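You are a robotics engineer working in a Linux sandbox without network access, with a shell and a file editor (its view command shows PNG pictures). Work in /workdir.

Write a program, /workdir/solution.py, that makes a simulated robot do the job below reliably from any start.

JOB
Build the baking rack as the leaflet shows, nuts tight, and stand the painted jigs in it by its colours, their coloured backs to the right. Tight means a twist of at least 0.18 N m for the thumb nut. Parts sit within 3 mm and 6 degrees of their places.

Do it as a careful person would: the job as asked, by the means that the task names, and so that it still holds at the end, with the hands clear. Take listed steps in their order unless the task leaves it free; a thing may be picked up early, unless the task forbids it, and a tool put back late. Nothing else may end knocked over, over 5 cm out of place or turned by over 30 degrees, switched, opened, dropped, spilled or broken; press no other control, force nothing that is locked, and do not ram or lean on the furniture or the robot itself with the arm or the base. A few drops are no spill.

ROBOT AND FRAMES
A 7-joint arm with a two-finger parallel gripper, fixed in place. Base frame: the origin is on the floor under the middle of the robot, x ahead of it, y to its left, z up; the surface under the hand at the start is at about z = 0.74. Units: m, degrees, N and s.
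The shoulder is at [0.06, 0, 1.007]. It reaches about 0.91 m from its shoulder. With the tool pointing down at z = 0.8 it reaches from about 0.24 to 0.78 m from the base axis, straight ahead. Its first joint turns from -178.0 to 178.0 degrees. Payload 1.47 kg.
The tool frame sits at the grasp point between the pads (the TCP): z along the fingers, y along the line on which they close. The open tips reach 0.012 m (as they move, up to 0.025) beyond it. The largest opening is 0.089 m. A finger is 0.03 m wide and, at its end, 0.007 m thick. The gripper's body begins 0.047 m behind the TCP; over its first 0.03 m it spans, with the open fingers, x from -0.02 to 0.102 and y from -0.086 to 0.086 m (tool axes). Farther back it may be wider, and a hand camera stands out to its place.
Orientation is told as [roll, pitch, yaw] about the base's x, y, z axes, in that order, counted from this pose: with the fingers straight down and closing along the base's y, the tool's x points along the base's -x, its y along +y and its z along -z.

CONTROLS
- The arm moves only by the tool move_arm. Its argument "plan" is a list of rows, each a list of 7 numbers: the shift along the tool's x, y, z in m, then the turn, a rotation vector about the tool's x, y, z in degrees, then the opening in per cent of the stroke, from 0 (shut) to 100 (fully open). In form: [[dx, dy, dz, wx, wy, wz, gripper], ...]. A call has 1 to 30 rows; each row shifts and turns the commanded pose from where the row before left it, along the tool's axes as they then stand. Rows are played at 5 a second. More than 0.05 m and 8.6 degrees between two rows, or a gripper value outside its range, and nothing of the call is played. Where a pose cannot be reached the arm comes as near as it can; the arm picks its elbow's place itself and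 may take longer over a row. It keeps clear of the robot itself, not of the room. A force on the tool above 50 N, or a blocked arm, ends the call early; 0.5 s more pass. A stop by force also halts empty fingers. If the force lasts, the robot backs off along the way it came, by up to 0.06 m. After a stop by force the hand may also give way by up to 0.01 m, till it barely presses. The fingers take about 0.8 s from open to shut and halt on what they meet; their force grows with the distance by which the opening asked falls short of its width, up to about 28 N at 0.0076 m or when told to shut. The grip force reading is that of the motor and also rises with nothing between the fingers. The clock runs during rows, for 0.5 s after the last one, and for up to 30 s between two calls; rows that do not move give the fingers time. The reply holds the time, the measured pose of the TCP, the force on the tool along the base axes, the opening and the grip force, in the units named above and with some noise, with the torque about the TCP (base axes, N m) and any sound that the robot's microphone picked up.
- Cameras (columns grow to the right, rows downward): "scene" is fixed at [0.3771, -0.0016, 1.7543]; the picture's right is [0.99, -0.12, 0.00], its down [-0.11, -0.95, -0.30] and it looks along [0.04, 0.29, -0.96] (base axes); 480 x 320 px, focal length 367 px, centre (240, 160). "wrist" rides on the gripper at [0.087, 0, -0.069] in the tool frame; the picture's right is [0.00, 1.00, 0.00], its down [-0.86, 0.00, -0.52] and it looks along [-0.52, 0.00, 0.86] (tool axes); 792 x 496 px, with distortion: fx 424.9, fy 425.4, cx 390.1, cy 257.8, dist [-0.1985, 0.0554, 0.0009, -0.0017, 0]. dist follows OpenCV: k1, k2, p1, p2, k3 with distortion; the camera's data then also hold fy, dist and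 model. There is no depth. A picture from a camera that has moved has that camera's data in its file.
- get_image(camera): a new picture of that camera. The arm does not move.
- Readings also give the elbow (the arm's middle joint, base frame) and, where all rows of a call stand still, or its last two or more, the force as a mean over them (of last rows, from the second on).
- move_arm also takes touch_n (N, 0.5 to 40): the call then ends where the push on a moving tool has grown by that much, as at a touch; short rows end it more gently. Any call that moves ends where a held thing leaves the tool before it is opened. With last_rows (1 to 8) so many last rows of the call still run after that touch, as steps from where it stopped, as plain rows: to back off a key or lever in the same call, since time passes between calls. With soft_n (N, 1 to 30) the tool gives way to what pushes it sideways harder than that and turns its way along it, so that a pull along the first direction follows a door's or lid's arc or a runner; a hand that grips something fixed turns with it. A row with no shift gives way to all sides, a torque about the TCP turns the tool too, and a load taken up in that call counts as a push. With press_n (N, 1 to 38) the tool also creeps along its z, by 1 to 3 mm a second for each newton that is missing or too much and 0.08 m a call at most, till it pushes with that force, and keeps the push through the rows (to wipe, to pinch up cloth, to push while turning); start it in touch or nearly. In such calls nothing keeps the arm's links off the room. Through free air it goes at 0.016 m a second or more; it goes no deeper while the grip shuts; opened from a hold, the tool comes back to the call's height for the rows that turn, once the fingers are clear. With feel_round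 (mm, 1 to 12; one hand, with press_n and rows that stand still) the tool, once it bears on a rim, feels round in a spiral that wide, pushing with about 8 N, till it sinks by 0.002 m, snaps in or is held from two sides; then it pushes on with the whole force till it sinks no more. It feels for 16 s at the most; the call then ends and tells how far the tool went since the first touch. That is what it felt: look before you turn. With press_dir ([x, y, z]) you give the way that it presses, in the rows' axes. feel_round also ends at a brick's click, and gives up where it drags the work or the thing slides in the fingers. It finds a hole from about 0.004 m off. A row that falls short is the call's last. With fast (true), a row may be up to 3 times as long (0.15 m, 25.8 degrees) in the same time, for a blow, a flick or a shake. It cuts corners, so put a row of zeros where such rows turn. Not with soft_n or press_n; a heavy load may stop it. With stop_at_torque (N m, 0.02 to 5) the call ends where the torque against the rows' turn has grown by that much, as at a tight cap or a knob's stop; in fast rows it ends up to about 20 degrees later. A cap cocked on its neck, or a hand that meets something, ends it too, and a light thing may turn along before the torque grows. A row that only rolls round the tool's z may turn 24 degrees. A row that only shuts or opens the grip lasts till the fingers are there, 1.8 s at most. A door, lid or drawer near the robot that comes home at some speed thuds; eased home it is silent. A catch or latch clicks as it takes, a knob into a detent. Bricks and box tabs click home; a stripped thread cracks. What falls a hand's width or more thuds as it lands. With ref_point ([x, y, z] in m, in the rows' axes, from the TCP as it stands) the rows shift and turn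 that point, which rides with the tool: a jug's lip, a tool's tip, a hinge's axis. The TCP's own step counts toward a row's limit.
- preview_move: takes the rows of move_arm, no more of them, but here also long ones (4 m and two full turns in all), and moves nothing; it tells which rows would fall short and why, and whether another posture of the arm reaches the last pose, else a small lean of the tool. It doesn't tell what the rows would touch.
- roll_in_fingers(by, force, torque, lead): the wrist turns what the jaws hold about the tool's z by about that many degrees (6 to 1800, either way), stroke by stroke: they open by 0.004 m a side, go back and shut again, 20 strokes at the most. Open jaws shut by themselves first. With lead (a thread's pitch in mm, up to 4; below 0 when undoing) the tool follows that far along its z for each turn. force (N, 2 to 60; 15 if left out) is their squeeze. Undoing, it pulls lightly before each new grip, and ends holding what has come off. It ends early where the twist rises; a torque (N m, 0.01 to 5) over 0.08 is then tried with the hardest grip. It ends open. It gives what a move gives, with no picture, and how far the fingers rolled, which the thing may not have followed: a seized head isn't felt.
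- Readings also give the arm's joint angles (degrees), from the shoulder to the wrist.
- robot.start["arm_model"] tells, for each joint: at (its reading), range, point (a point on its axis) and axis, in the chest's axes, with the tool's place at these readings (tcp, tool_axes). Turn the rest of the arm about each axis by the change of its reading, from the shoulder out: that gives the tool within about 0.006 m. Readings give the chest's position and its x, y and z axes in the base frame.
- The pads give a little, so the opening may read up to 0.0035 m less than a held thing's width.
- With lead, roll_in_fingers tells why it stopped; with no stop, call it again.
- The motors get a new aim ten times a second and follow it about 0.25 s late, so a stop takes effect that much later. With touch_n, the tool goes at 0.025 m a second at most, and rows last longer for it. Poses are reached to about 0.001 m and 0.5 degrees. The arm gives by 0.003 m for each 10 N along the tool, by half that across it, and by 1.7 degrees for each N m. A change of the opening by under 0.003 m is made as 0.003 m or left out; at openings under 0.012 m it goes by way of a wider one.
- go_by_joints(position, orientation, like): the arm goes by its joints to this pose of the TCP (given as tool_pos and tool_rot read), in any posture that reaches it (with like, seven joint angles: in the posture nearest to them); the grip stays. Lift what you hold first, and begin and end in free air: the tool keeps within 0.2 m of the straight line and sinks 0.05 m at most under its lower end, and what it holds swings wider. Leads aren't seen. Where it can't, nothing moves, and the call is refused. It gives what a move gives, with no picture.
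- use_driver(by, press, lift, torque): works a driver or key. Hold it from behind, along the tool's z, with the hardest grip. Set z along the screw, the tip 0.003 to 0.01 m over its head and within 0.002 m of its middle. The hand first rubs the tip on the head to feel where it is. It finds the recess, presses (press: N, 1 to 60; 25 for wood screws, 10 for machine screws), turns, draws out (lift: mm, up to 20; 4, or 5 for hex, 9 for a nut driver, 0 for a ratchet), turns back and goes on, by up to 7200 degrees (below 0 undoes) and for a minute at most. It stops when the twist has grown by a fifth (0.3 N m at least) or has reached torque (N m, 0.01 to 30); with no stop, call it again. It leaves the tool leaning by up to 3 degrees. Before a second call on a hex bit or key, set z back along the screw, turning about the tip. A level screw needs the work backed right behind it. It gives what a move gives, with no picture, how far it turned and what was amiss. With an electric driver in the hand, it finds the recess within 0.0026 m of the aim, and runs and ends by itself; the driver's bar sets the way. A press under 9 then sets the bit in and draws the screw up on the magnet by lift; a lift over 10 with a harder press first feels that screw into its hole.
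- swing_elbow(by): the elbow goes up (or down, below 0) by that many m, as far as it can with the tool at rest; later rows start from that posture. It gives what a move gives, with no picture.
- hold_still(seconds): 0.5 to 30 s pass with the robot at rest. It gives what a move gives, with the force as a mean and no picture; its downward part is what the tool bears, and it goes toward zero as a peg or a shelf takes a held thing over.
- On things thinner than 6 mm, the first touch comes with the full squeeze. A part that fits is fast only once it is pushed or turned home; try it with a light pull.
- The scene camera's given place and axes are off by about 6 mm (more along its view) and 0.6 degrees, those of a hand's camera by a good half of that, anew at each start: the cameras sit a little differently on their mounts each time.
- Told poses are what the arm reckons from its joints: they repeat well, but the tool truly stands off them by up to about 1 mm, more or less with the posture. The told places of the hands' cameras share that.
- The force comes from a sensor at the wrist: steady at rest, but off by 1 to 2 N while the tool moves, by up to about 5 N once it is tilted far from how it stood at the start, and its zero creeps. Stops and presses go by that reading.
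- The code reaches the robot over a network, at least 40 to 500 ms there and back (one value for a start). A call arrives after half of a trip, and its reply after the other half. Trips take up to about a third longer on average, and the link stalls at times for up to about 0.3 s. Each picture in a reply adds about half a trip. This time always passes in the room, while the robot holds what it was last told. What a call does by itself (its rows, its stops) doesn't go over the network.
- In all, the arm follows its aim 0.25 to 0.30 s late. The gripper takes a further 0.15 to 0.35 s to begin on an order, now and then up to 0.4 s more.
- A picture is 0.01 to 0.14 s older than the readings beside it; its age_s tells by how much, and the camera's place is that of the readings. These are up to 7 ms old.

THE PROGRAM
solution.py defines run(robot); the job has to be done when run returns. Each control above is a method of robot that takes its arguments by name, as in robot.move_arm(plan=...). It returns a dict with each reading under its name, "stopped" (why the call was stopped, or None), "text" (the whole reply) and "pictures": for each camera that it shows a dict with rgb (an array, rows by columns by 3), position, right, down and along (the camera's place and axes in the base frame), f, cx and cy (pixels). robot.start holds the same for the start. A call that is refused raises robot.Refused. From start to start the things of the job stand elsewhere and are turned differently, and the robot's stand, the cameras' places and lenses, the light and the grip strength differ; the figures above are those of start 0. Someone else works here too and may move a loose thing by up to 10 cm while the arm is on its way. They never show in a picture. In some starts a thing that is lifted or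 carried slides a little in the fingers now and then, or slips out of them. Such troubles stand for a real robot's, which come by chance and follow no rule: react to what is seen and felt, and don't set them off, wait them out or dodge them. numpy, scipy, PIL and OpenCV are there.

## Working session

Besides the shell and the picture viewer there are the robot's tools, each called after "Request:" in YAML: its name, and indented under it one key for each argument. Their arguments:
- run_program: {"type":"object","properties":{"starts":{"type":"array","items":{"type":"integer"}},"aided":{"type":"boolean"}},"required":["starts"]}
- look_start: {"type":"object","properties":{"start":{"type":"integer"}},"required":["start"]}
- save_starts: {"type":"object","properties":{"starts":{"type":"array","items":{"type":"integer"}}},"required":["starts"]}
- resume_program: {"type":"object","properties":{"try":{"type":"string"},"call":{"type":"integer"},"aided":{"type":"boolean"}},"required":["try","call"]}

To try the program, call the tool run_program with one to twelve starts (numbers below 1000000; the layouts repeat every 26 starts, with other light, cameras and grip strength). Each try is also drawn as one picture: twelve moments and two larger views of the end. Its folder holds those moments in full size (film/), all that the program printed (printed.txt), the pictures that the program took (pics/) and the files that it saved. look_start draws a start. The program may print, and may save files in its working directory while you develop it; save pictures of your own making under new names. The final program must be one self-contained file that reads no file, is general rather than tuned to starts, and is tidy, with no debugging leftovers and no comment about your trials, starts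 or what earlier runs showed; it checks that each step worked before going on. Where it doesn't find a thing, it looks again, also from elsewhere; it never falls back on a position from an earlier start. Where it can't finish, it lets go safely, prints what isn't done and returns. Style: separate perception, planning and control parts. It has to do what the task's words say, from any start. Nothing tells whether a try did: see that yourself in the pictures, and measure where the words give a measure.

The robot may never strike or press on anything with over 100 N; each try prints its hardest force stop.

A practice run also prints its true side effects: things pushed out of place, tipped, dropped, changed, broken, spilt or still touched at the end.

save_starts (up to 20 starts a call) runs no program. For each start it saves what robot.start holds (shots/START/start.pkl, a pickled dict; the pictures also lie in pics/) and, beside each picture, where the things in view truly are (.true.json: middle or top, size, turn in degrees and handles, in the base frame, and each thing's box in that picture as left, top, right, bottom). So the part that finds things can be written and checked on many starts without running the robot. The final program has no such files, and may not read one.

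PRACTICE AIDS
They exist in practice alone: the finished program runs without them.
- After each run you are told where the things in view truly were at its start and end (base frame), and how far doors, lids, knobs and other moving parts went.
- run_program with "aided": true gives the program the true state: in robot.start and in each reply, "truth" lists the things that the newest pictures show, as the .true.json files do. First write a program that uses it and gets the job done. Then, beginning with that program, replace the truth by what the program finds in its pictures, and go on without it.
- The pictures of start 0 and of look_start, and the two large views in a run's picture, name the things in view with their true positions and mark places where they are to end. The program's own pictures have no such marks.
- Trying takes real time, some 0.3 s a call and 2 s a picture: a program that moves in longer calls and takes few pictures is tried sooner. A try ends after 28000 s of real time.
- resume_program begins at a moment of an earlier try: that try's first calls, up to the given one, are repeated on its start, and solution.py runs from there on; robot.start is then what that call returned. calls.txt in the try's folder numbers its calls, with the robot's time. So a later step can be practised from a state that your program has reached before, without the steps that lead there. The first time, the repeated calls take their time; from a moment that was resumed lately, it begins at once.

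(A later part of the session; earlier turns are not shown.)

```bash
cd /workdir; cat src/55_grasps.py
```

```text
# ======================================================================================
# Planning: grasps, transfers and drags
# ======================================================================================

# Where the part's point may lie on the pads: across them and back from their tips, in millimetres.
PAD_POINTS = np.array([(0, 12), (0, 8), (0, 6.2), (0, 5), (0, 4)] + [
    (side * across, back) for across, back in ((6, 8), (9, 5.5), (10.5, 4.3), (11.6, 3.3), (8, 3.5))
    for side in (1, -1)])

# How much more than a part's width the fingers open, the room around them in millimetres, the cost.
FINGER_ROOM = ((4.5 * MM, 0, 2.2), (9 * MM, 0, 0.7), (9 * MM, 3, 0.0))


@dataclass
class Grasp:
    hold: np.ndarray          # the tool's pose in the frame of the part
    width: float              # of the part between the pads
    cost: float = 0.0
    square: bool = False      # along the part's axis, which passes through the TCP
    family: tuple = ()        # grasps of one family differ only by a symmetry of the part
    carried: np.ndarray = None    # the hold once the part has settled between the shut fingers

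    def __post_init__(self):
        if self.carried is None:
            self.carried = self.hold


def is_upright(thing):
    return thing.pose[2, 2] > 0.9


def settled(thing, hold):
    """The hold after the fingers have shut. A lying jig spins so that its back goes down."""
    if thing.shape is JIG and by_the_edges(hold):
        return on_facet(hold, 1 if thing.pose[2, 1] > 0 else -1)
    return hold


def pinches(thing):
    """The ways to pinch a part: its point between the pads, the line on which they close, the
    direction of the fingers at no lean, its width there, and a name."""
    shape, up = thing.shape, thing.pose[2, :3]
    if shape in BARS:
        height, width = (19, BAR_WIDTH) if shape is BAR else (12, BAR_HEIGHT)
        return [(np.array([x, 0, height]) * MM, side * Y, -Z, width * MM, (x, side))
                for x in (0, 15, -15, 30, -30, 45, -45) for side in (1, -1)]
    if shape is JIG:
        ways = []
        for name, point, across, ahead, width in (
                ("flanks", JIG_HEAD, Y, -JIG_IN_SLOT[2, :3], JIG_THICKNESS * MM),
                ("edges", JIG_EDGES[:3, 3], JIG_EDGES[:3, 0], -JIG_EDGES[:3, 2], 21.5 * MM)):
            if abs(across @ up) < 0.6 and not is_upright(thing):
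                across = unit(across - (across @ up) * up)
            along = axes_from(across, ahead)[:, 0]
            ways += [(point, side * across, along, width, (name, side)) for side in (1, -1)]
        return ways
    first = heading(up) + 90 if abs(up[2]) < 0.9999 else 0
    if shape is NUT:
        points, width = [(2.7, -1)], NUT_WIDTH
    else:
        heights = (8.5, 6, 0) if shape is SHORT_SPACER else (17, 8, 0)
        points, width = [(end * height, -end) for height in heights for end in (1, -1)], SPACER_WIDTH
    return [(height * MM * Z, direction(first + turn), way * Z, width * MM, (height, way))
            for height, way in points for turn in range(0, 360, 15)]


def tilt_cost(drop):
    """The cost of a hand whose fingers point down by this share of their length."""
    tilt = np.degrees(np.arccos(np.clip(drop, -1, 1)))
    return np.where(tilt < 93, 0.6 * (tilt / 45) ** 2, np.inf)


def all_grasps(thing, terrain):
    """The grasps of a part at which the fingertips have room."""
    grasps = []
    across, back = PAD_POINTS.T
    pad_costs = 0.25 * np.maximum(0, 8 - np.minimum(back, 15 - abs(across))) + 0.03 * abs(across) - 0.02 * back
    leans = (0,) if thing.shape in BARS else range(-165, 181, 15) if thing.shape is NUT else range(-105, 106, 15)
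    for point, closing, ahead, width, name in pinches(thing):
        slope = np.degrees(abs(np.arcsin(np.clip(thing.pose[2, :3] @ closing, -1, 1))))
        if slope > 40:
            continue
        spots = np.column_stack([across * MM, 0 * across, fingertip(width) - back * MM])
        cost = slope / 15 + (abs(point[0]) / 0.02 if thing.shape in BARS else 0)
        for lean in leans:
            along = rot(closing, lean) @ ahead
            drop = -thing.pose[2, :3] @ along
            if drop < 0.1:
                continue
            holds = np.tile(pose(np.column_stack([np.cross(closing, along), closing, along])), (len(spots), 1, 1))
            holds[:, :3, 3] = point - spots @ holds[0, :3, :3].T
            gaps = terrain.gaps(thing.pose @ holds, hand_between(width, width).corners, terrain.fine)
            costs = pad_costs + cost + tilt_cost(drop)
            spin = settled(thing, holds[0]) @ inverse(holds[0])
            grasps += [Grasp(holds[k], width, costs[k], lean == 0 and across[k] == 0, (name, lean, k),
                             spin @ holds[k]) for k in np.flatnonzero(gaps > 0)]
    return grasps


def way_out(tool):
    """The direction nearest to straight up in which the open fingers slide off a part."""
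    return unit(Z - tool[:3, 1] * tool[2, 1])


@dataclass
class Goal:
    """A pose for a part. It begins to go onto its studs or into its slot `depth` above that pose."""
    offset: np.ndarray        # the pose, in the frame of the base if there is one
    cost: float = 0.0
    base: Thing = None        # what it goes onto or into, other than the table
    depth: float = 0.0
    final: bool = False
    settling: np.ndarray = field(default_factory=pose)    # how the part moves on once it is let go

    @property
    def pose(self):
        return self.base.pose @ self.offset if self.base else self.offset


@dataclass
class Transfer:
    part: Thing
    grasp: Grasp
    pick: Station
    goal: Goal
    place: Station
    cost: float
    choices: list             # the goals from which the goal was chosen


@dataclass
class Slide:
    """The hand slides a thing over the table: in a grasp, or else under the shut fingers."""
    part: Thing
    grasp: Grasp
    pick: Station
    end: np.ndarray           # the tool's pose at the end
    cost: float


@dataclass
class Roll:
    """The hand takes a fallen bar by an ear and rolls it over its lower edge until it tips upright."""
    part: Thing
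    grasp: Grasp
    pick: Station
    way: list                 # the tool's poses
    cost: float

    ANGLE, LIFT = 70, 0.014


@dataclass
class Tightening:
    """The hand grips a nut that is already on its stud, and runs it down."""
    part: Thing
    grasp: Grasp
    pick: Station
    goal: Goal
    cost: float = 0.0


class SlideMap:
    """The ways along which a part can be dragged. It turns only where something swings its tail round."""

    CELL, HALF, TURNS = 0.005, 38, np.arange(-105, 106, 15)

    def __init__(self, part, terrain, on_table, workable):
        self.centre, ground = part.centre, terrain.height_at(part.centre)
        steps = np.arange(-self.HALF, self.HALF + 1) * self.CELL
        self.shifts = np.dstack([*np.meshgrid(steps, steps), np.zeros((len(steps),) * 2)])
        skin = part.skin[np.argsort(part.skin[:, 2])]
        skin = skin[np.unique(np.round(skin[:, :2] / (3 * MM)), axis=0, return_index=True)[1]]
        spots = self.centre + self.shifts
        self.hits = hits = np.array([
            (terrain.height_at(spots[:, :, None] + (skin - self.centre) @ rot(Z, turn).T)
             > np.maximum(skin[:, 2], ground) + MM).sum(axis=2) for turn in self.TURNS])
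        nodes = np.arange(hits.size).reshape(hits.shape)
        self.start = nodes[len(self.TURNS) // 2, self.HALF, self.HALF]
        step_up = terrain.height_at(spots) - ground
        passable = ((hits <= hits.flat[self.start] + 1) & (step_up < 3 * MM) & (step_up > -0.015)
                    & (on_table(spots) | (np.linalg.norm(self.shifts, axis=2) < 0.02) & ~on_table(self.centre)))
        free = passable.any(axis=0)
        free[free] = workable(self.shifts[free])
        free[self.HALF, self.HALF] = True
        passable &= free
        froms, links = nodes[1:-1, 1:-1, 1:-1].ravel(), []
        for down, right, swing in itertools.product((-1, 0, 1), repeat=3):
            ahead = froms + down * len(steps) + right
            tos = ahead + swing * len(steps) ** 2
            usable = passable.flat[tos] & ((swing == 0) | (hits.flat[ahead] > hits.flat[tos] + 1)
                                           & (hits.flat[ahead] > hits.flat[froms]) & (part.shape is JIG))
            efforts = np.hypot(down, right) * self.CELL * (15 + 3 * hits.flat[tos]) + 0.4 * abs(swing) + 1e-6
            links.append((efforts[usable], froms[usable], tos[usable]))
        efforts, froms, tos = map(np.concatenate, zip(*links))
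        self.efforts, self.before = dijkstra(csr_matrix((efforts, (froms, tos)), (hits.size,) * 2),
                                             indices=self.start, return_predecessors=True)

    def ends(self, count):
        """Some of the nodes at which the part lies free, the nearest first."""
        _, rows, columns = np.indices(self.hits.shape)
        efforts = np.where((self.hits == 0) & (rows % 2 == 0) & (columns % 2 == 0),
                           self.efforts.reshape(self.hits.shape), np.inf).ravel()
        nodes = np.argsort(efforts)[:count]
        return nodes[np.isfinite(efforts[nodes])]

    def shift(self, node):
        return self.shifts[np.unravel_index(node, self.hits.shape)[1:]]

    def motion(self, node):
        turn = self.TURNS[node // self.hits[0].size]
        return pose(rot(Z, turn), self.centre + self.shift(node)) @ pose(p=-self.centre)

    def first_leg(self, node):
        """The longest straight shift that keeps close to the way to this node."""
        way = [node]
        while way[-1] != self.start:
            way.append(self.before[way[-1]])
        way = self.shift(np.array(way))
        return next(end for k, end in enumerate(way)
                    if np.linalg.norm(np.cross(way[k:], unit(end)), axis=1).max() < 6 * MM)


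class Planner:
    """Plans how to move one part among the other things."""

    def __init__(self, kinematics, part, others, table):
        self.part = part
        self.reach = Reach(kinematics, others, table)
        self.terrain = self.reach.terrain

    def grasps(self):
        grasps = all_grasps(self.part, self.terrain)
        for grasp in grasps:
            grasp.cost += self.tried(self.part.pose @ grasp.hold)
        return grasps

    def tried(self, tool):
        """The cost of coming at the part once more in a way that has failed."""
        return sum(1.5 * (np.abs(tool - failed)[:3, :3].max() < 0.2) for failed in self.part.failed_picks)

    def room(self, tools, width):
        """For each pose of the tool: the cost of its want of room, and how far the fingers open."""
        costs, openings = np.full(len(tools), np.inf), np.zeros(len(tools))
        left = np.arange(len(tools))
        for play, margin, cost in FINGER_ROOM:
            left = left[self.terrain.clears(tools[left], hand_between(width, width + play, margin))]
            costs[left], openings[left] = cost, width + play
        return costs, openings

    def loaded_hand(self, grasp):
        return hand_between(grasp.width, grasp.width).holding(apply(inverse(grasp.carried), self.part.shape.skin))

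    def station(self, tool, grasp, limit=np.inf):
        """The station at which the fingers take or leave the part, if it costs less than `limit`."""
        (cost,), (opening,) = self.room(tool[None], grasp.width)
        if cost >= limit or not self.reach.kinematics.postures_near(tool):
            return None
        station = self.reach.station(tool, self.loaded_hand(grasp))
        if station:
            station.cost, station.opening = station.cost + cost, opening
        return station if station and station.cost < limit else None

    def square_pick(self, limit):
        """A grasp along the part's axis that costs less than `limit`, and its station; else None."""
        for grasp in sorted(self.grasps, key=lambda grasp: grasp.cost):
            if grasp.square and (station := self.station(self.part.pose @ grasp.hold, grasp, limit - grasp.cost)):
                return grasp, station
        return None

    def easy_to_take(self):
        """Whether the part stands upright with room for a plain grasp from above."""
        rising = self.part.pose[2, 2]
        return (rising if self.part.shape in (NUT, JIG) else abs(rising)) > 0.98 and self.square_pick(1.5)

    def placing(self, grasp, goals, limit=np.inf):
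        """The best of the goals for the part in this grasp, and its station; None if none will do."""
        tools = np.array([goal.pose for goal in goals]).reshape(-1, 4, 4) @ grasp.carried
        costs = [goal.cost for goal in goals] + tilt_cost(-tools[:, 2, 2]) + 3 * np.abs(tools[:, 2, 1])
        usable = np.flatnonzero(costs < limit)
        usable = usable[self.terrain.gaps(tools[usable], hand_between(grasp.width, grasp.width).corners,
                                          self.terrain.fine) > 0]
        best, count = None, 0
        for k in usable[np.argsort(costs[usable], kind="stable")]:
            if costs[k] >= limit - 0.1 or count >= 12:
                break
            station = self.station(tools[k], grasp, limit - costs[k])
            if station:
                station.cost += costs[k]
                best, limit = (goals[k], station), station.cost
            count += best is not None
        return best

    def transfer(self, goals, square=False, limit=12.0):
        """The cheapest transfer to one of the goals; None if none costs less than `limit`."""
        grasps = [grasp for grasp in self.grasps if grasp.square or not square]
        if not grasps or not goals:
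            return None
        kinds = np.unique(np.round([[*goal.pose[2, :3], goal.cost] for goal in goals], 2), axis=0)
        drops = -np.array([grasp.carried[:3, 2] for grasp in grasps]) @ kinds[:, :3].T
        rest = (tilt_cost(drops) + kinds[:, 3]).min(axis=1)
        best, placings, count = None, {}, 0
        for k in np.argsort(rest + [grasp.cost for grasp in grasps], kind="stable"):
            grasp = grasps[k]
            if grasp.cost + rest[k] >= limit - 0.15 or count >= 40:
                break
            if grasp.family in placings:
                rest[k] = placings[grasp.family][1].cost if placings[grasp.family] else np.inf
            if grasp.cost + rest[k] >= limit:
                continue
            pick = self.station(self.part.pose @ grasp.hold, grasp, limit - grasp.cost - rest[k])
            if not pick:
                continue
            if grasp.family not in placings:
                placings[grasp.family] = self.placing(grasp, goals, limit - grasp.cost)
            count += best is not None
            if placings[grasp.family]:
                goal, place = placings[grasp.family]
                if grasp.cost + pick.cost + place.cost < limit:
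                    limit = grasp.cost + pick.cost + place.cost
                    spin = inverse(goal.pose) @ place.tool @ inverse(grasp.carried)
                    goal = replace(goal, offset=goal.offset @ spin)
                    best = Transfer(self.part, grasp, pick, goal, place, limit, goals)
        return best

    def roll(self, place):
        """The best roll of a fallen bar that lies at this place; None if there is no room for one."""
        edge, width = place @ pose(p=-BAR_HEIGHT / 2 * MM * Y), EAR_THICKNESS * MM
        landing = edge @ pose(p=-BAR_WIDTH / 2 * MM * Y)
        if place[2, 2] < 0.98 or self.terrain.gaps(landing[None], BAR.skin[::7], self.terrain.coarse)[0] < -2 * MM:
            return None
        hand, rolls = hand_between(width, width + 9 * MM), []
        for end, side in itertools.product((1, -1), repeat=2):
            hold = pose(axes_from(-Z, side * X), np.array([end * 111, 9, 30]) * MM)
            way = [shifted(edge @ pose(rot(X, share * Roll.ANGLE)) @ inverse(edge) @ place @ hold,
                           share ** 2 * Roll.LIFT * Z) for share in np.linspace(0, 1, 8)]
            way_back = way[-1] @ pose(p=-0.03 * Z)
            if self.terrain.clears(np.array([*way, way_back]), hand).all():
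                pick = self.reach.station(way[0], hand)
                if pick and self.reach.follows(pick, way_back, hand):
                    pick.opening = width + 9 * MM
                    cost = pick.cost + self.tried(way[0]) + min(self.reach.kinematics.postures_near(way_back),
                                                                default=(9,), key=lambda option: option[0])[0]
                    rolls.append(Roll(self.part, Grasp(hold, width), pick, way, cost))
        return min(rolls, key=lambda roll: roll.cost, default=None)

    def presses(self):
        """The poses in which the shut fingers bear on the top of the part, their costs and, where
        they bear with an edge, its direction."""
        skin = self.part.skin
        near = skin[np.linalg.norm((skin - self.part.centre)[:, :2], axis=1) < 8 * MM]
        top = near[near[:, 2] > near[:, 2].max() - 0.4 * MM].mean(axis=0)
        bearings = [(np.eye(3), (x, y), 0.08 * abs(x) + 0.15 * abs(y), 0 * X)
                    for x in (0, 6, -6, 10, -10) for y in (0, 3, -3)]
        for lean in (15, -15, 30, -30, 45, -45):
            side = np.sign(lean)
            bearings += [(rot(Y, lean), (-15 * side, 0), 0.5 + abs(lean) / 60, Y),
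                         (rot(X, lean), (0, 7.6 * side), 0.7 + abs(lean) / 60, X)]
        tools, costs, edges = [], [], []
        for (lean, spot, cost, edge), yaw in itertools.product(bearings, range(0, 360, 15)):
            axes = rot(Z, yaw) @ TOOL_DOWN @ lean
            tools.append(pose(axes, top - axes @ (spot[0] * MM, spot[1] * MM, fingertip(0))))
            costs.append(cost + self.tried(tools[-1]))
            edges.append(axes @ edge)
        return np.array(tools), np.array(costs), np.array(edges)

    def backed(self, tools, direction):
        """The presses, set back so that the part, which lags in a drag, stays under the fingers."""
        back = 5 + 3.5 * direction @ self.part.pose[:3, 2] if self.part.shape is JIG else 3
        return pose(p=-back * MM * direction) @ tools

    def can_press(self, tools):
        usable = self.reach.overstretch(tools) < 0.02
        usable[usable] = self.terrain.clears(tools[usable], hand_between(0, 0))
        return usable

    def workable(self, tools, shifts):
        """For each shift of the part, whether one of the presses has room there."""
        left = np.arange(len(shifts))
        for tool in tools:
            moved = np.tile(tool, (len(left), 1, 1))
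            moved[:, :3, 3] += shifts[left]
            left = left[~self.can_press(moved)]
        return ~np.isin(np.arange(len(shifts)), left)

    def awkwardness(self, motions):
        """How hard the part is to pinch after each of the motions."""
        bare = all_grasps(self.part, Terrain([], self.terrain.height_at(self.part.centre), np.zeros(3)))
        if not bare:
            bare = [Grasp(inverse(self.part.pose) @ pose(TOOL_DOWN, self.part.centre + 0.03 * Z), 0.03)]
        samples = {grasp.family[:2]: grasp for grasp in sorted(bare, key=lambda grasp: -grasp.cost)}
        costs = []
        for grasp in sorted(samples.values(), key=lambda grasp: grasp.cost)[:14]:
            tools = motions @ self.part.pose @ grasp.hold
            costs.append(np.minimum(self.room(tools, grasp.width)[0], 6) + 100 * self.reach.overstretch(tools))
        return np.min(costs, axis=0) + 2 * np.minimum(costs, 2).mean(axis=0)

    def drag(self, on_table):
        """The next straight drag on the best way to where the part is easier to pinch, or None."""
        presses, press_costs, edges = self.presses()
        usable = self.can_press(presses)
        if not usable.any():
            return None
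        samples = np.vstack([presses[usable][::usable.sum() // 12 + 1], presses[::7]])
        slides = SlideMap(self.part, self.terrain, on_table, functools.partial(self.workable, samples))
        ends = slides.ends(1500)
        here, *there = self.awkwardness(np.array([np.eye(4), *map(slides.motion, ends)]))
        costs = np.where(np.array(there) < here - 0.5, there + slides.efforts[ends], np.inf)
        best, legs = None, []
        for k in np.argsort(costs)[:400]:
            limit = best.cost if best else np.inf
            leg = slides.first_leg(ends[k]) if costs[k] < limit else 0 * Z
            if leg.any() and all(distance(leg, other) > 0.012 for other in legs):
                legs.append(leg)
                totals = costs[k] + press_costs + 1.2 * np.abs(edges @ unit(leg))
                best = self.drag_along(leg, np.vstack([self.backed(presses, unit(leg)), presses]),
                                       np.concatenate([totals, totals + 2]), limit) or best
        return best

    def drag_along(self, leg, tools, costs, limit):
        """The best drag along the leg, or part of it, with one of the presses."""
        hand, best = hand_between(0, 0), None
        usable = costs < limit
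        usable[usable] = self.can_press(tools[usable])
        if not usable.any():
            return None
        tools, costs = tools[usable], costs[usable]
        left, shares = np.arange(len(tools)), np.zeros(len(tools))
        for share in np.linspace(0, 1, int(np.linalg.norm(leg) / 0.006) + 2)[1:]:
            left = left[self.terrain.clears(pose(p=share * leg) @ tools[left], hand)]
            shares[left] = share
        costs += 4 * (1 - shares) + ~self.terrain.clears(tools, hand_between(0, 0, 3))
        costs[(shares < 1) & (shares * np.linalg.norm(leg) < 0.02)] = np.inf
        for press in np.argsort(costs)[:40]:
            if costs[press] >= limit:
                break
            station, end = self.reach.station(tools[press], hand), shifted(tools[press], shares[press] * leg)
            if station and costs[press] + station.cost < limit and self.reach.follows(station, end, hand):
                limit = costs[press] + station.cost
                best = Slide(self.part, None, station, end, limit)
        return best
```

```bash
cd /workdir; cat src/35_views.py; sed -n 150,325p src/20_shapes.py
```

```text
# ======================================================================================
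# Perception: pictures and the fitting of models to them
# ======================================================================================

OUTLINE_BLOOM = 0.27                              # pixels by which the labeller widens a small part


def told_tool_pose(reading):
    turn = Rotation.from_euler("xyz", reading["tool_rot"], degrees=True).as_matrix()
    return pose(turn @ TOOL_DOWN, reading["tool_pos"])


def told_camera_pose(picture):
    return pose(axes_from(picture["along"], picture["right"]), picture["position"])


class WristCamera:
    """The lens, the told place on the hand, and how far the camera truly sits off that place."""

    def __init__(self, start):
        picture = start["pictures"]["wrist"]
        self.size = np.array(picture["rgb"].shape[1::-1])
        self.focal = np.array([picture["f"], picture.get("fy", picture["f"])])
        self.centre = np.array([picture["cx"], picture["cy"]])
        self.distortion = np.array(picture.get("dist", np.zeros(5)), float)
        self.mount = inverse(told_tool_pose(start)) @ told_camera_pose(picture)
        self.correction = np.eye(4)
        self.labeller = PixelLabeller()

    def project(self, points):
        """The pixels of points in the camera's frame, and whether they lie in the picture."""
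        k1, k2, p1, p2, k3 = self.distortion
        depth = np.maximum(points[..., 2], 1e-3)
        x, y = points[..., 0] / depth, points[..., 1] / depth
        square = np.minimum(x * x + y * y, 4)
        scale = 1 + square * (k1 + square * (k2 + square * k3))
        u = (x * scale + 2 * p1 * x * y + p2 * (square + 2 * x * x)) * self.focal[0] + self.centre[0]
        v = (y * scale + p1 * (square + 2 * y * y) + 2 * p2 * x * y) * self.focal[1] + self.centre[1]
        inside = (depth > 0.03) & (u > 3) & (v > 3) & (u < self.size[0] - 4) & (v < self.size[1] - 4)
        return np.stack([u, v], axis=-1), inside

    def ray(self, pixel):
        matrix = np.array([[self.focal[0], 0, self.centre[0]], [0, self.focal[1], self.centre[1]],
                           [0, 0, 1]])
        flat = cv2.undistortPoints(np.array([[pixel]], float), matrix, self.distortion)
        return np.append(flat.ravel(), 1)


class View:
    """One labelled picture."""

    def __init__(self, camera, picture):
        self.camera = camera
        self.told = told_camera_pose(picture)
        self.tool = self.told @ inverse(camera.mount)
        self.labels = camera.labeller(picture["rgb"])

    @property
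    def pose(self):
        return self.told @ self.camera.correction

    @property
    def eye(self):
        return self.pose[:3, 3]

    def project(self, points):
        return self.camera.project(apply(inverse(self.pose), points))

    def region(self, labels):
        """Where the picture shows one of the labels."""
        return ((labels >> np.arange(32)) & 1).astype(np.uint8)[self.labels[0]]

    def label_at(self, pixels):
        column, row = np.moveaxis(np.clip(pixels + 0.5, 0, self.camera.size - 1).astype(int), -1, 0)
        return 1 << self.labels[0][row, column].astype(int)

    def belief(self, labels, pixels):
        """How likely it is that these places, between pixels too, show one of the labels."""
        pixels = np.clip(pixels, 0, self.camera.size - 1.001)
        corner = pixels.astype(int)
        part, total = pixels - corner, 0
        for i, j in itertools.product((0, 1), repeat=2):
            first, second, share = self.labels[:, corner[..., 1] + j, corner[..., 0] + i]
            value = ((labels >> first) & 1) * share + ((labels >> second) & 1) * (255 - share)
            total = total + value * np.abs((1 - i - part[..., 0]) * (1 - j - part[..., 1]))
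        return total / 255

    def unhidden(self, points, blocks=None):
        """The pixels of the points, and which of them neither a block nor a finger hides."""
        pixels, seen = self.project(points)
        seen &= self.label_at(pixels) != FINGER
        if blocks and seen.any():
            seen[seen] = ~blocks.hide(self.eye, points[seen])
        return pixels, seen


class Blocks:
    """The solid cores of some things, which hide what lies behind them."""

    def __init__(self, things):
        boxes = [(thing.pose @ place, half) for thing in things for place, half in thing.shape.boxes]
        places = np.reshape([place for place, _ in boxes], (-1, 4, 4))
        self.axes, self.centres = places[:, :3, :3], places[:, :3, 3]
        self.halves = np.reshape([half for _, half in boxes], (-1, 3)) - MM

    def hide(self, eye, points):
        rays, offsets = points - eye, self.centres - eye
        aim, ranges = unit(rays.mean(axis=0)), np.linalg.norm(offsets, axis=1)
        cone = np.arccos(np.clip(unit(rays) @ aim, -1, 1)).max()
        spans = np.linalg.norm(self.halves, axis=1) / ranges
        near = (spans > 0.9) | (np.arccos(np.clip(unit(offsets) @ aim, -1, 1)) < cone + 1.3 * spans)
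        steps = rays @ self.axes[near] + 1e-12
        middles, halves = offsets[near, None] @ self.axes[near], self.halves[near, None]
        low, high = (middles - halves) / steps, (middles + halves) / steps
        enter, leave = np.minimum(low, high).max(axis=2), np.maximum(low, high).min(axis=2)
        return ((enter < leave) & (enter < 1) & (leave > 0)).any(axis=0)


@dataclass
class Evidence:
    """How the edges in the pictures bear on a pose."""
    normal: np.ndarray = field(default_factory=lambda: np.zeros((6, 6)))    # of least squares
    pull: np.ndarray = field(default_factory=lambda: np.zeros(6))
    seen: float = 0                               # edge samples in plain view
    support: float = 0                            # those that were found, less those refuted

    def __add__(self, other):
        return Evidence(self.normal + other.normal, self.pull + other.pull, self.seen + other.seen,
                        self.support + other.support)

    @property
    def quality(self):
        return self.support / (self.seen + 5)


def gather_evidence(view, shape, place, reach, blocks=None, pivot=None):
    """Looks for each edge of the shape up to `reach` pixels to either side of its place."""
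    pivot = place[:3, 3] if pivot is None else pivot
    points, tangents, inward, labels = shape.outline(apply(inverse(place), view.eye))
    points, tangents, inward = apply(place, points), tangents @ place[:3, :3].T, inward @ place[:3, :3].T
    if shape is OPEN_FINGERS:
        pixels, seen = view.project(points)
    else:
        pixels, seen = view.unhidden(points, blocks)
    if not seen.any():
        return Evidence()
    points, pixels, labels = points[seen], pixels[seen], labels[seen]
    nudges = np.stack([tangents[seen], inward[seen], *np.tile(np.eye(3)[:, None], (1, len(points), 1))])
    moves = (view.project(points + 1e-5 * nudges)[0] - pixels) / 1e-5
    outward = unit(moves[0] @ np.array([[0, 1], [-1, 0]]))
    outward *= np.where((outward * moves[1]).sum(axis=1) > 0, -1, 1)[:, None]

    steps = np.arange(-reach - 2, reach + 3)
    bloom = OUTLINE_BLOOM * (labels == shape.body) * (shape in SMALL_PARTS)
    line = pixels[:, None] + outward[:, None] * (steps + bloom[:, None])[..., None]
    belief = view.belief(labels[:, None], line)
    signal = np.where((labels == WIRE)[:, None], 3 * np.gradient(belief, axis=1), 2 * belief - 1)
    before, after = signal[:, 1:-2], signal[:, 2:-1]
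    strength = np.minimum(np.maximum(before, signal[:, :-3]), -np.minimum(after, signal[:, 3:]))
    crossing = (before > 0) & (after <= 0) & (strength > 0.2)
    if shape is not OPEN_FINGERS:
        crossing &= view.label_at(line[:, 3:]) != FINGER
    offsets = np.where(crossing, steps[1:-2] + before / np.maximum(before - after, 1e-6), 1e3)
    nearest = np.arange(len(points)), np.abs(offsets).argmin(axis=1)
    offset, strength = offsets[nearest], np.clip(strength[nearest], 0, 1) * crossing[nearest]

    slope = (moves[2:] * outward).sum(axis=2).T
    jacobian = np.hstack([slope, np.cross(points - pivot, slope)])
    weight = 0.2 * strength / (1 + (3 * offset / reach) ** 2) ** 2
    found = np.abs(offset) < np.maximum(1.3, 0.6 * MM * np.linalg.norm(slope, axis=1))
    refuted = ~found & (belief[:, reach] < 0.5) & (labels != WIRE)
    return Evidence(jacobian.T @ (jacobian * weight[:, None]), jacobian.T @ (weight * offset),
                    len(points), found.sum() - 0.5 * refuted.sum())


def trust(shift, turn, axes=np.eye(3)):
    """The weight of a belief about a pose that is good to these spreads along and about the axes."""
    spreads = np.concatenate([np.broadcast_to(shift, 3), np.radians(np.broadcast_to(turn, 3))])
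    both = np.kron(np.eye(2), axes)
    return both @ np.diag(spreads ** -2.0) @ both.T


def offset_between(place, origin):
    return np.concatenate([place[:3, 3] - origin[:3, 3], rotvec(place[:3, :3] @ origin[:3, :3].T)])


def stepped(place, step):
    return pose(twist(step)[:3, :3] @ place[:3, :3], place[:3, 3] + step[:3])


LOOSELY = trust(8 * MM, 20)
SAME_HEIGHT = trust((8 * MM, 8 * MM, 0.3 * MM), (2, 2, 20))
LEVEL = trust((15 * MM, 15 * MM, 1.5 * MM), (0.2, 0.2, 10))


def fit(views, shape, start, prior=LOOSELY, reaches=(8, 6, 4, 3, 3), blocks=None, riders=()):
    """The pose near `start` at which the shape's edges meet those in the views, and the evidence.

    `riders` are further shapes that move with it, each with its pose in the frame of the first."""
    place, evidence = start, Evidence()
    for reach in reaches:
        evidence = sum((gather_evidence(view, member, place @ offset, reach, blocks, place[:3, 3])
                        for view in views for member, offset in ((shape, np.eye(4)), *riders)), Evidence())
        pull = evidence.pull - prior @ offset_between(place, start)
        place = stepped(place, np.linalg.solve(evidence.normal + prior, pull))
    return place, evidence


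def calibrate(camera, views, things, reaches):
    """Finds how the camera truly sits on the hand, from the open fingers and from large things."""
    starts, size = [thing.pose for thing in things], 6 + 6 * len(things)
    mount_prior = trust(10 * MM, 0.6 if things else 0.01)
    for reach in reaches:
        normal, pull = np.zeros((size, size)), np.zeros(size)
        normal[:6, :6] = mount_prior
        pull[:6] = -mount_prior @ offset_between(camera.correction, np.eye(4))
        for view in views:
            sights = [(OPEN_FINGERS, view.tool, 0)]
            sights += [(thing.shape, thing.pose, 6 + 6 * k) for k, thing in enumerate(things)]
            for shape, place, column in sights:
                evidence = gather_evidence(view, shape, place, reach)
                axes = view.told[:3, :3]
                effect = np.zeros((6, size))      # on the thing's place as the camera sees it
                effect[:, :6] = -np.kron(np.eye(2), axes)
                effect[:3, 3:6] = -np.cross(axes.T, place[:3, 3] - view.eye).T
                if column:
                    effect[:, column:column + 6] = np.eye(6)
                share = 1 if column else 1 / len(views)
                normal += share * effect.T @ evidence.normal @ effect
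                pull += share * effect.T @ evidence.pull
        for k, (thing, start) in enumerate(zip(things, starts)):
            span = slice(6 + 6 * k, 12 + 6 * k)
            normal[span, span] += LEVEL
            pull[span] -= LEVEL @ offset_between(thing.pose, start)
        step = np.linalg.solve(normal, pull).reshape(-1, 6)
        camera.correction = stepped(camera.correction, step[0])
        for thing, own in zip(things, step[1:]):
            thing.pose = stepped(thing.pose, own)



    def outline(self, eye):
        """The edge samples at which a region ends, seen from `eye`.

        Gives their points, their tangents, the directions into the region and its labels."""
        facing = np.einsum("nki,ni->nk", self.normals, unit(eye - self.points))
        side = np.argmax(np.where(self.labels != 0, facing, -1), axis=1)
        index = np.arange(len(side))
        labels, near, far = self.labels[index, side], facing[index, side], facing[index, 1 - side]
        silhouette = (near > 0) & (far <= 0)
        border = (near > 0.15) & (far > 0) & (self.labels[:, 0] != self.labels[:, 1])
        keep = (silhouette | border) & (labels != 0)
        labels = np.where(silhouette & ((labels & self.body) != 0), self.body, labels)
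        along = np.diff(self.wire, axis=0)
        return (np.vstack([self.points[keep], self.wire[1:] - along / 2]),
                np.vstack([self.tangents[keep], unit(along)]),
                np.vstack([self.inward[index, side][keep], np.tile([0.6, 0.8, 0], (len(along), 1))]),
                np.concatenate([labels[keep], np.full(len(along), WIRE)]))


def make_stand():
    """x runs to the right and y to the rear, where the long studs are."""
    shape = Shape("stand").block(124.8, 62.3, 0, 7.7, GREY_METAL)
    for x, (y, top) in itertools.product((-STUD_X, STUD_X), ((36, 78), (-36, 52.2))):
        shape.lathe([(2.9, 8), (2.9, top - 1), (1.9, top), (0, top)], [STUD] * 3, (x, y), 10)
    return shape.finish(3)


def make_bar():
    shape = Shape("bar").block(118, 9.1, BAR_HEIGHT - EAR_THICKNESS, BAR_HEIGHT, BRIGHT_METAL)
    shape.block(92.5, 9.1, 0, BAR_HEIGHT - EAR_THICKNESS, 0)
    for x in (-STUD_X, STUD_X):
        shape.patch(circle(3.45, BAR_HEIGHT, (x, 0), 12), BRIGHT_METAL, hole=True)
    for x in BAR_SLOTS:
        shape.patch(rectangle(12, 2.9, BAR_HEIGHT, (x, 0)), BRIGHT_METAL, hole=True)
    return shape.finish(3)


def make_fallen_bar():
    """A bar that lies on its side, with its top toward y."""
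    half = np.array([(92.5, -14), (92.5, 4), (118, 4), (118, 14)])
    rim = np.vstack([half, half[::-1] * (-1, 1)])
    rings = [np.insert(ring, 2, z, axis=1) for ring, z in ((rim, 0), (rim, 18.2), (0 * rim + (0, 9), 18.2))]
    return Shape("fallen bar").solid((0, 0, 9), (92.5, 14, 9)).loft(rings, [0, BRIGHT_METAL | PLATE]).finish(3)


def make_holder():
    shape = Shape("holder").block(43.1, 110.1, 0, 30.2, BRIGHT_METAL)
    for centre in HOLDER_SLOTS:
        shape.patch(rectangle(12, 2.9, 30.2, centre), BRIGHT_METAL, hole=True)
    return shape.finish(3)


def make_peg_board():
    shape = Shape("peg board", WOOD).block(53, 114.5, 0, 12, WOOD, WOOD)
    for centre in itertools.product((-25, 25), (-84, -28, 28, 84)):
        shape.lathe([(2.5, 12), (2.5, 19), (0, 19)], [0, 0], centre, 6)
    return shape.finish(3)


def make_other_board():
    """The board of the other job; what stands on it counts as one block."""
    shape = Shape("other board", WOOD).block(64, 125.5, 0, 12, WOOD, WOOD)
    return shape.loft([rectangle(48, 108, 12), rectangle(48, 108, 55), rectangle(0, 0, 55)], [0, 0]).finish(3)


def make_leaflet():
    """Its foot lies along x, and it leans back toward y."""
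    lean = rot(X, 60)
    sheet = rectangle(210, 150, 0, (0, 156)) @ lean.T
    shape = Shape("leaflet").patch(sheet, PAPER).loft([sheet, sheet * 0 + sheet.mean(axis=0)], [0])
    shape.loft([rectangle(330, 10, 500, (0, 200)), rectangle(330, 0, 510, (0, 200))], [0])   # the wall
    return shape.solid(lean @ (0, 156, -3), (211, 156, 3), lean).finish(6)


def make_spacer(name, length):
    end = length / 2 - 0.2
    profile = [(0, -end), (3.2, -end), (7.05, -end), (7.05, end), (3.2, end), (0, end)]
    shape = Shape(name, BRASS | BRASS_END | HOLE)
    shape.length = length
    shape.solid((0, 0, 0), (6.5, 6.5, length / 2 + 1))
    return shape.lathe(profile, [HOLE, BRASS_END, BRASS, BRASS_END, HOLE]).finish(2)


def make_nut():
    profile = [(0, -7.4), (2.9, -7.4), (7, -7.4), (7, -2.1), (12.1, -2.1), (12.4, -1.5),
               (12.4, 6.8), (12.1, 7.4), (2.9, 7.4), (0, 7.4)]
    shape = Shape("nut", KNURL | NUT_TOP | HOLE)
    shape.length = NUT_HEIGHT
    shape.solid((0, 0, 2.5), (11, 11, 6))
    return shape.lathe(profile, [HOLE] + [KNURL] * 6 + [NUT_TOP, HOLE], count=24).finish(2.5)


def make_jig():
    """z runs from the hook to the nose, x from the white belly to the coloured back."""
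    sections = [                                 # z, back, belly, half thickness, paint line
        (-8.2, -4.2, -4.2, 0, -4.2), (-8.2, -2.1, -6.3, 2.1, -4.2), (-6.7, -1.3, -7.1, 2.9, -4.2),
        (-0.5, -1.4, -7, 2.8, -4.2), (0.5, -0.9, -7.5, 3, -4.2), (5, 1.8, -10.3, 4.3, -4.6),
        (10, 3.55, -12.6, 5.4, -5.3), (16, 5, -14.7, 5.9, -5.8), (22, 6.2, -15.4, 6.1, -5.9),
        (27, 7.05, -14.2, 6, -5.1), (31, 7, -11.5, 5.4, -3.5), (35, 6.6, -6.8, 4.2, -0.8),
        (38.3, 5.2, -1.3, 2.2, 2.4), (40, 3.25, 3.25, 0, 3.25)]
    rings = []
    for z, back, belly, thickness, line in sections:
        middle, half = (back + belly) / 2, (back - belly) / 2
        edge = np.arccos((line - middle) / max(half, 1e-3))
        angles = np.concatenate([np.linspace(-edge, edge, 11)[:-1],
                                 np.linspace(edge, 2 * np.pi - edge, 11)[:-1]])
        rings.append(np.column_stack([middle + half * np.cos(angles), thickness * np.sin(angles),
                                      np.full(20, z)]))
    labels = np.full((len(rings) - 1, 20), PAINT)
    labels[4:, 10:] = BELLY
    shape = Shape("jig", PAINT | BELLY | EYE).loft(rings, labels)
    shape.solid((-4, 0, 20), (10, 6, 15))
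    for turn in (-90, 90):
        shape.patch(circle(3.4, 5.9, count=10) @ rot(X, turn).T + (0, 0, 28.9), EYE)
    bend = np.radians(np.linspace(180, 360, 12))
    shape.wire = MM * np.vstack([
        np.linspace((-4.2, 0, -9), (-4.4, 0, -29.5), 10)[:-1],
        np.column_stack([4 + 8.4 * np.cos(bend), 0 * bend, -29.5 + 8.4 * np.sin(bend)]),
        np.linspace((12.4, 0, -29.5), (12.4, 0, -15), 7)[1:]])
    return shape.finish(2.5)


def fingertip(opening):
    """How far the fingers reach beyond the TCP."""
    return float(np.interp(opening, (0.02, 0.03, 0.04, 0.053, 0.07, 0.089),
                           (0.025, 0.0246, 0.0237, 0.0217, 0.018, 0.012)))


def make_open_fingers():
    """The tips of the fully opened fingers, in the tool's frame."""
    shape = Shape("fingers", FINGER)
    for side in (0, 180):
        rings = [rectangle(half, depth, y, (0, -middle)) @ (rot(Z, side) @ rot(X, -90)).T
                 for half, depth, middle, y in ((0, 0, -7, 44.4), (14.3, 17, -6.8, 44.4),
                                                (14.7, 17, -6.1, 46.6), (14.7, 17, -6.1, 52.2),
                                                (0, 0, -7, 52.2))]
        shape.loft(rings, [FINGER] * 4)
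    shape.edges = [edge for edge in shape.edges if max(edge[0][2], edge[1][2]) > 0]
    return shape.finish(1.5)


STAND, BAR, HOLDER, PEG_BOARD = make_stand(), make_bar(), make_holder(), make_peg_board()
OTHER_BOARD, LEAFLET, OPEN_FINGERS = make_other_board(), make_leaflet(), make_open_fingers()
LONG_SPACER, SHORT_SPACER = make_spacer("long spacer", 50), make_spacer("short spacer", 24)
NUT, JIG, FALLEN_BAR = make_nut(), make_jig(), make_fallen_bar()
BARS = (BAR, FALLEN_BAR)
SMALL_PARTS = (LONG_SPACER, SHORT_SPACER, NUT, JIG)


@dataclass(eq=False)
class Thing:
    shape: Shape
    pose: np.ndarray
    colour: str = ""
    views: list = field(default_factory=list)     # the pictures that show it where it now is
    quality: float = 1.0                          # of its fit to them
    handled: float = 0                            # how often the hand has moved it
    doubts: int = 0                               # how often a last look has upset a plan for it
    failed_picks: list = field(default_factory=list)
    tight: bool = False
    built_in: bool = False

    @property
    def name(self):
        return f"{self.colour} {self.shape.name}".strip()

    @property
    def centre(self):
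        return apply(self.pose, JIG_HEAD) if self.shape is JIG else self.pose[:3, 3]

    @property
    def skin(self):
        return apply(self.pose, self.shape.skin)
```

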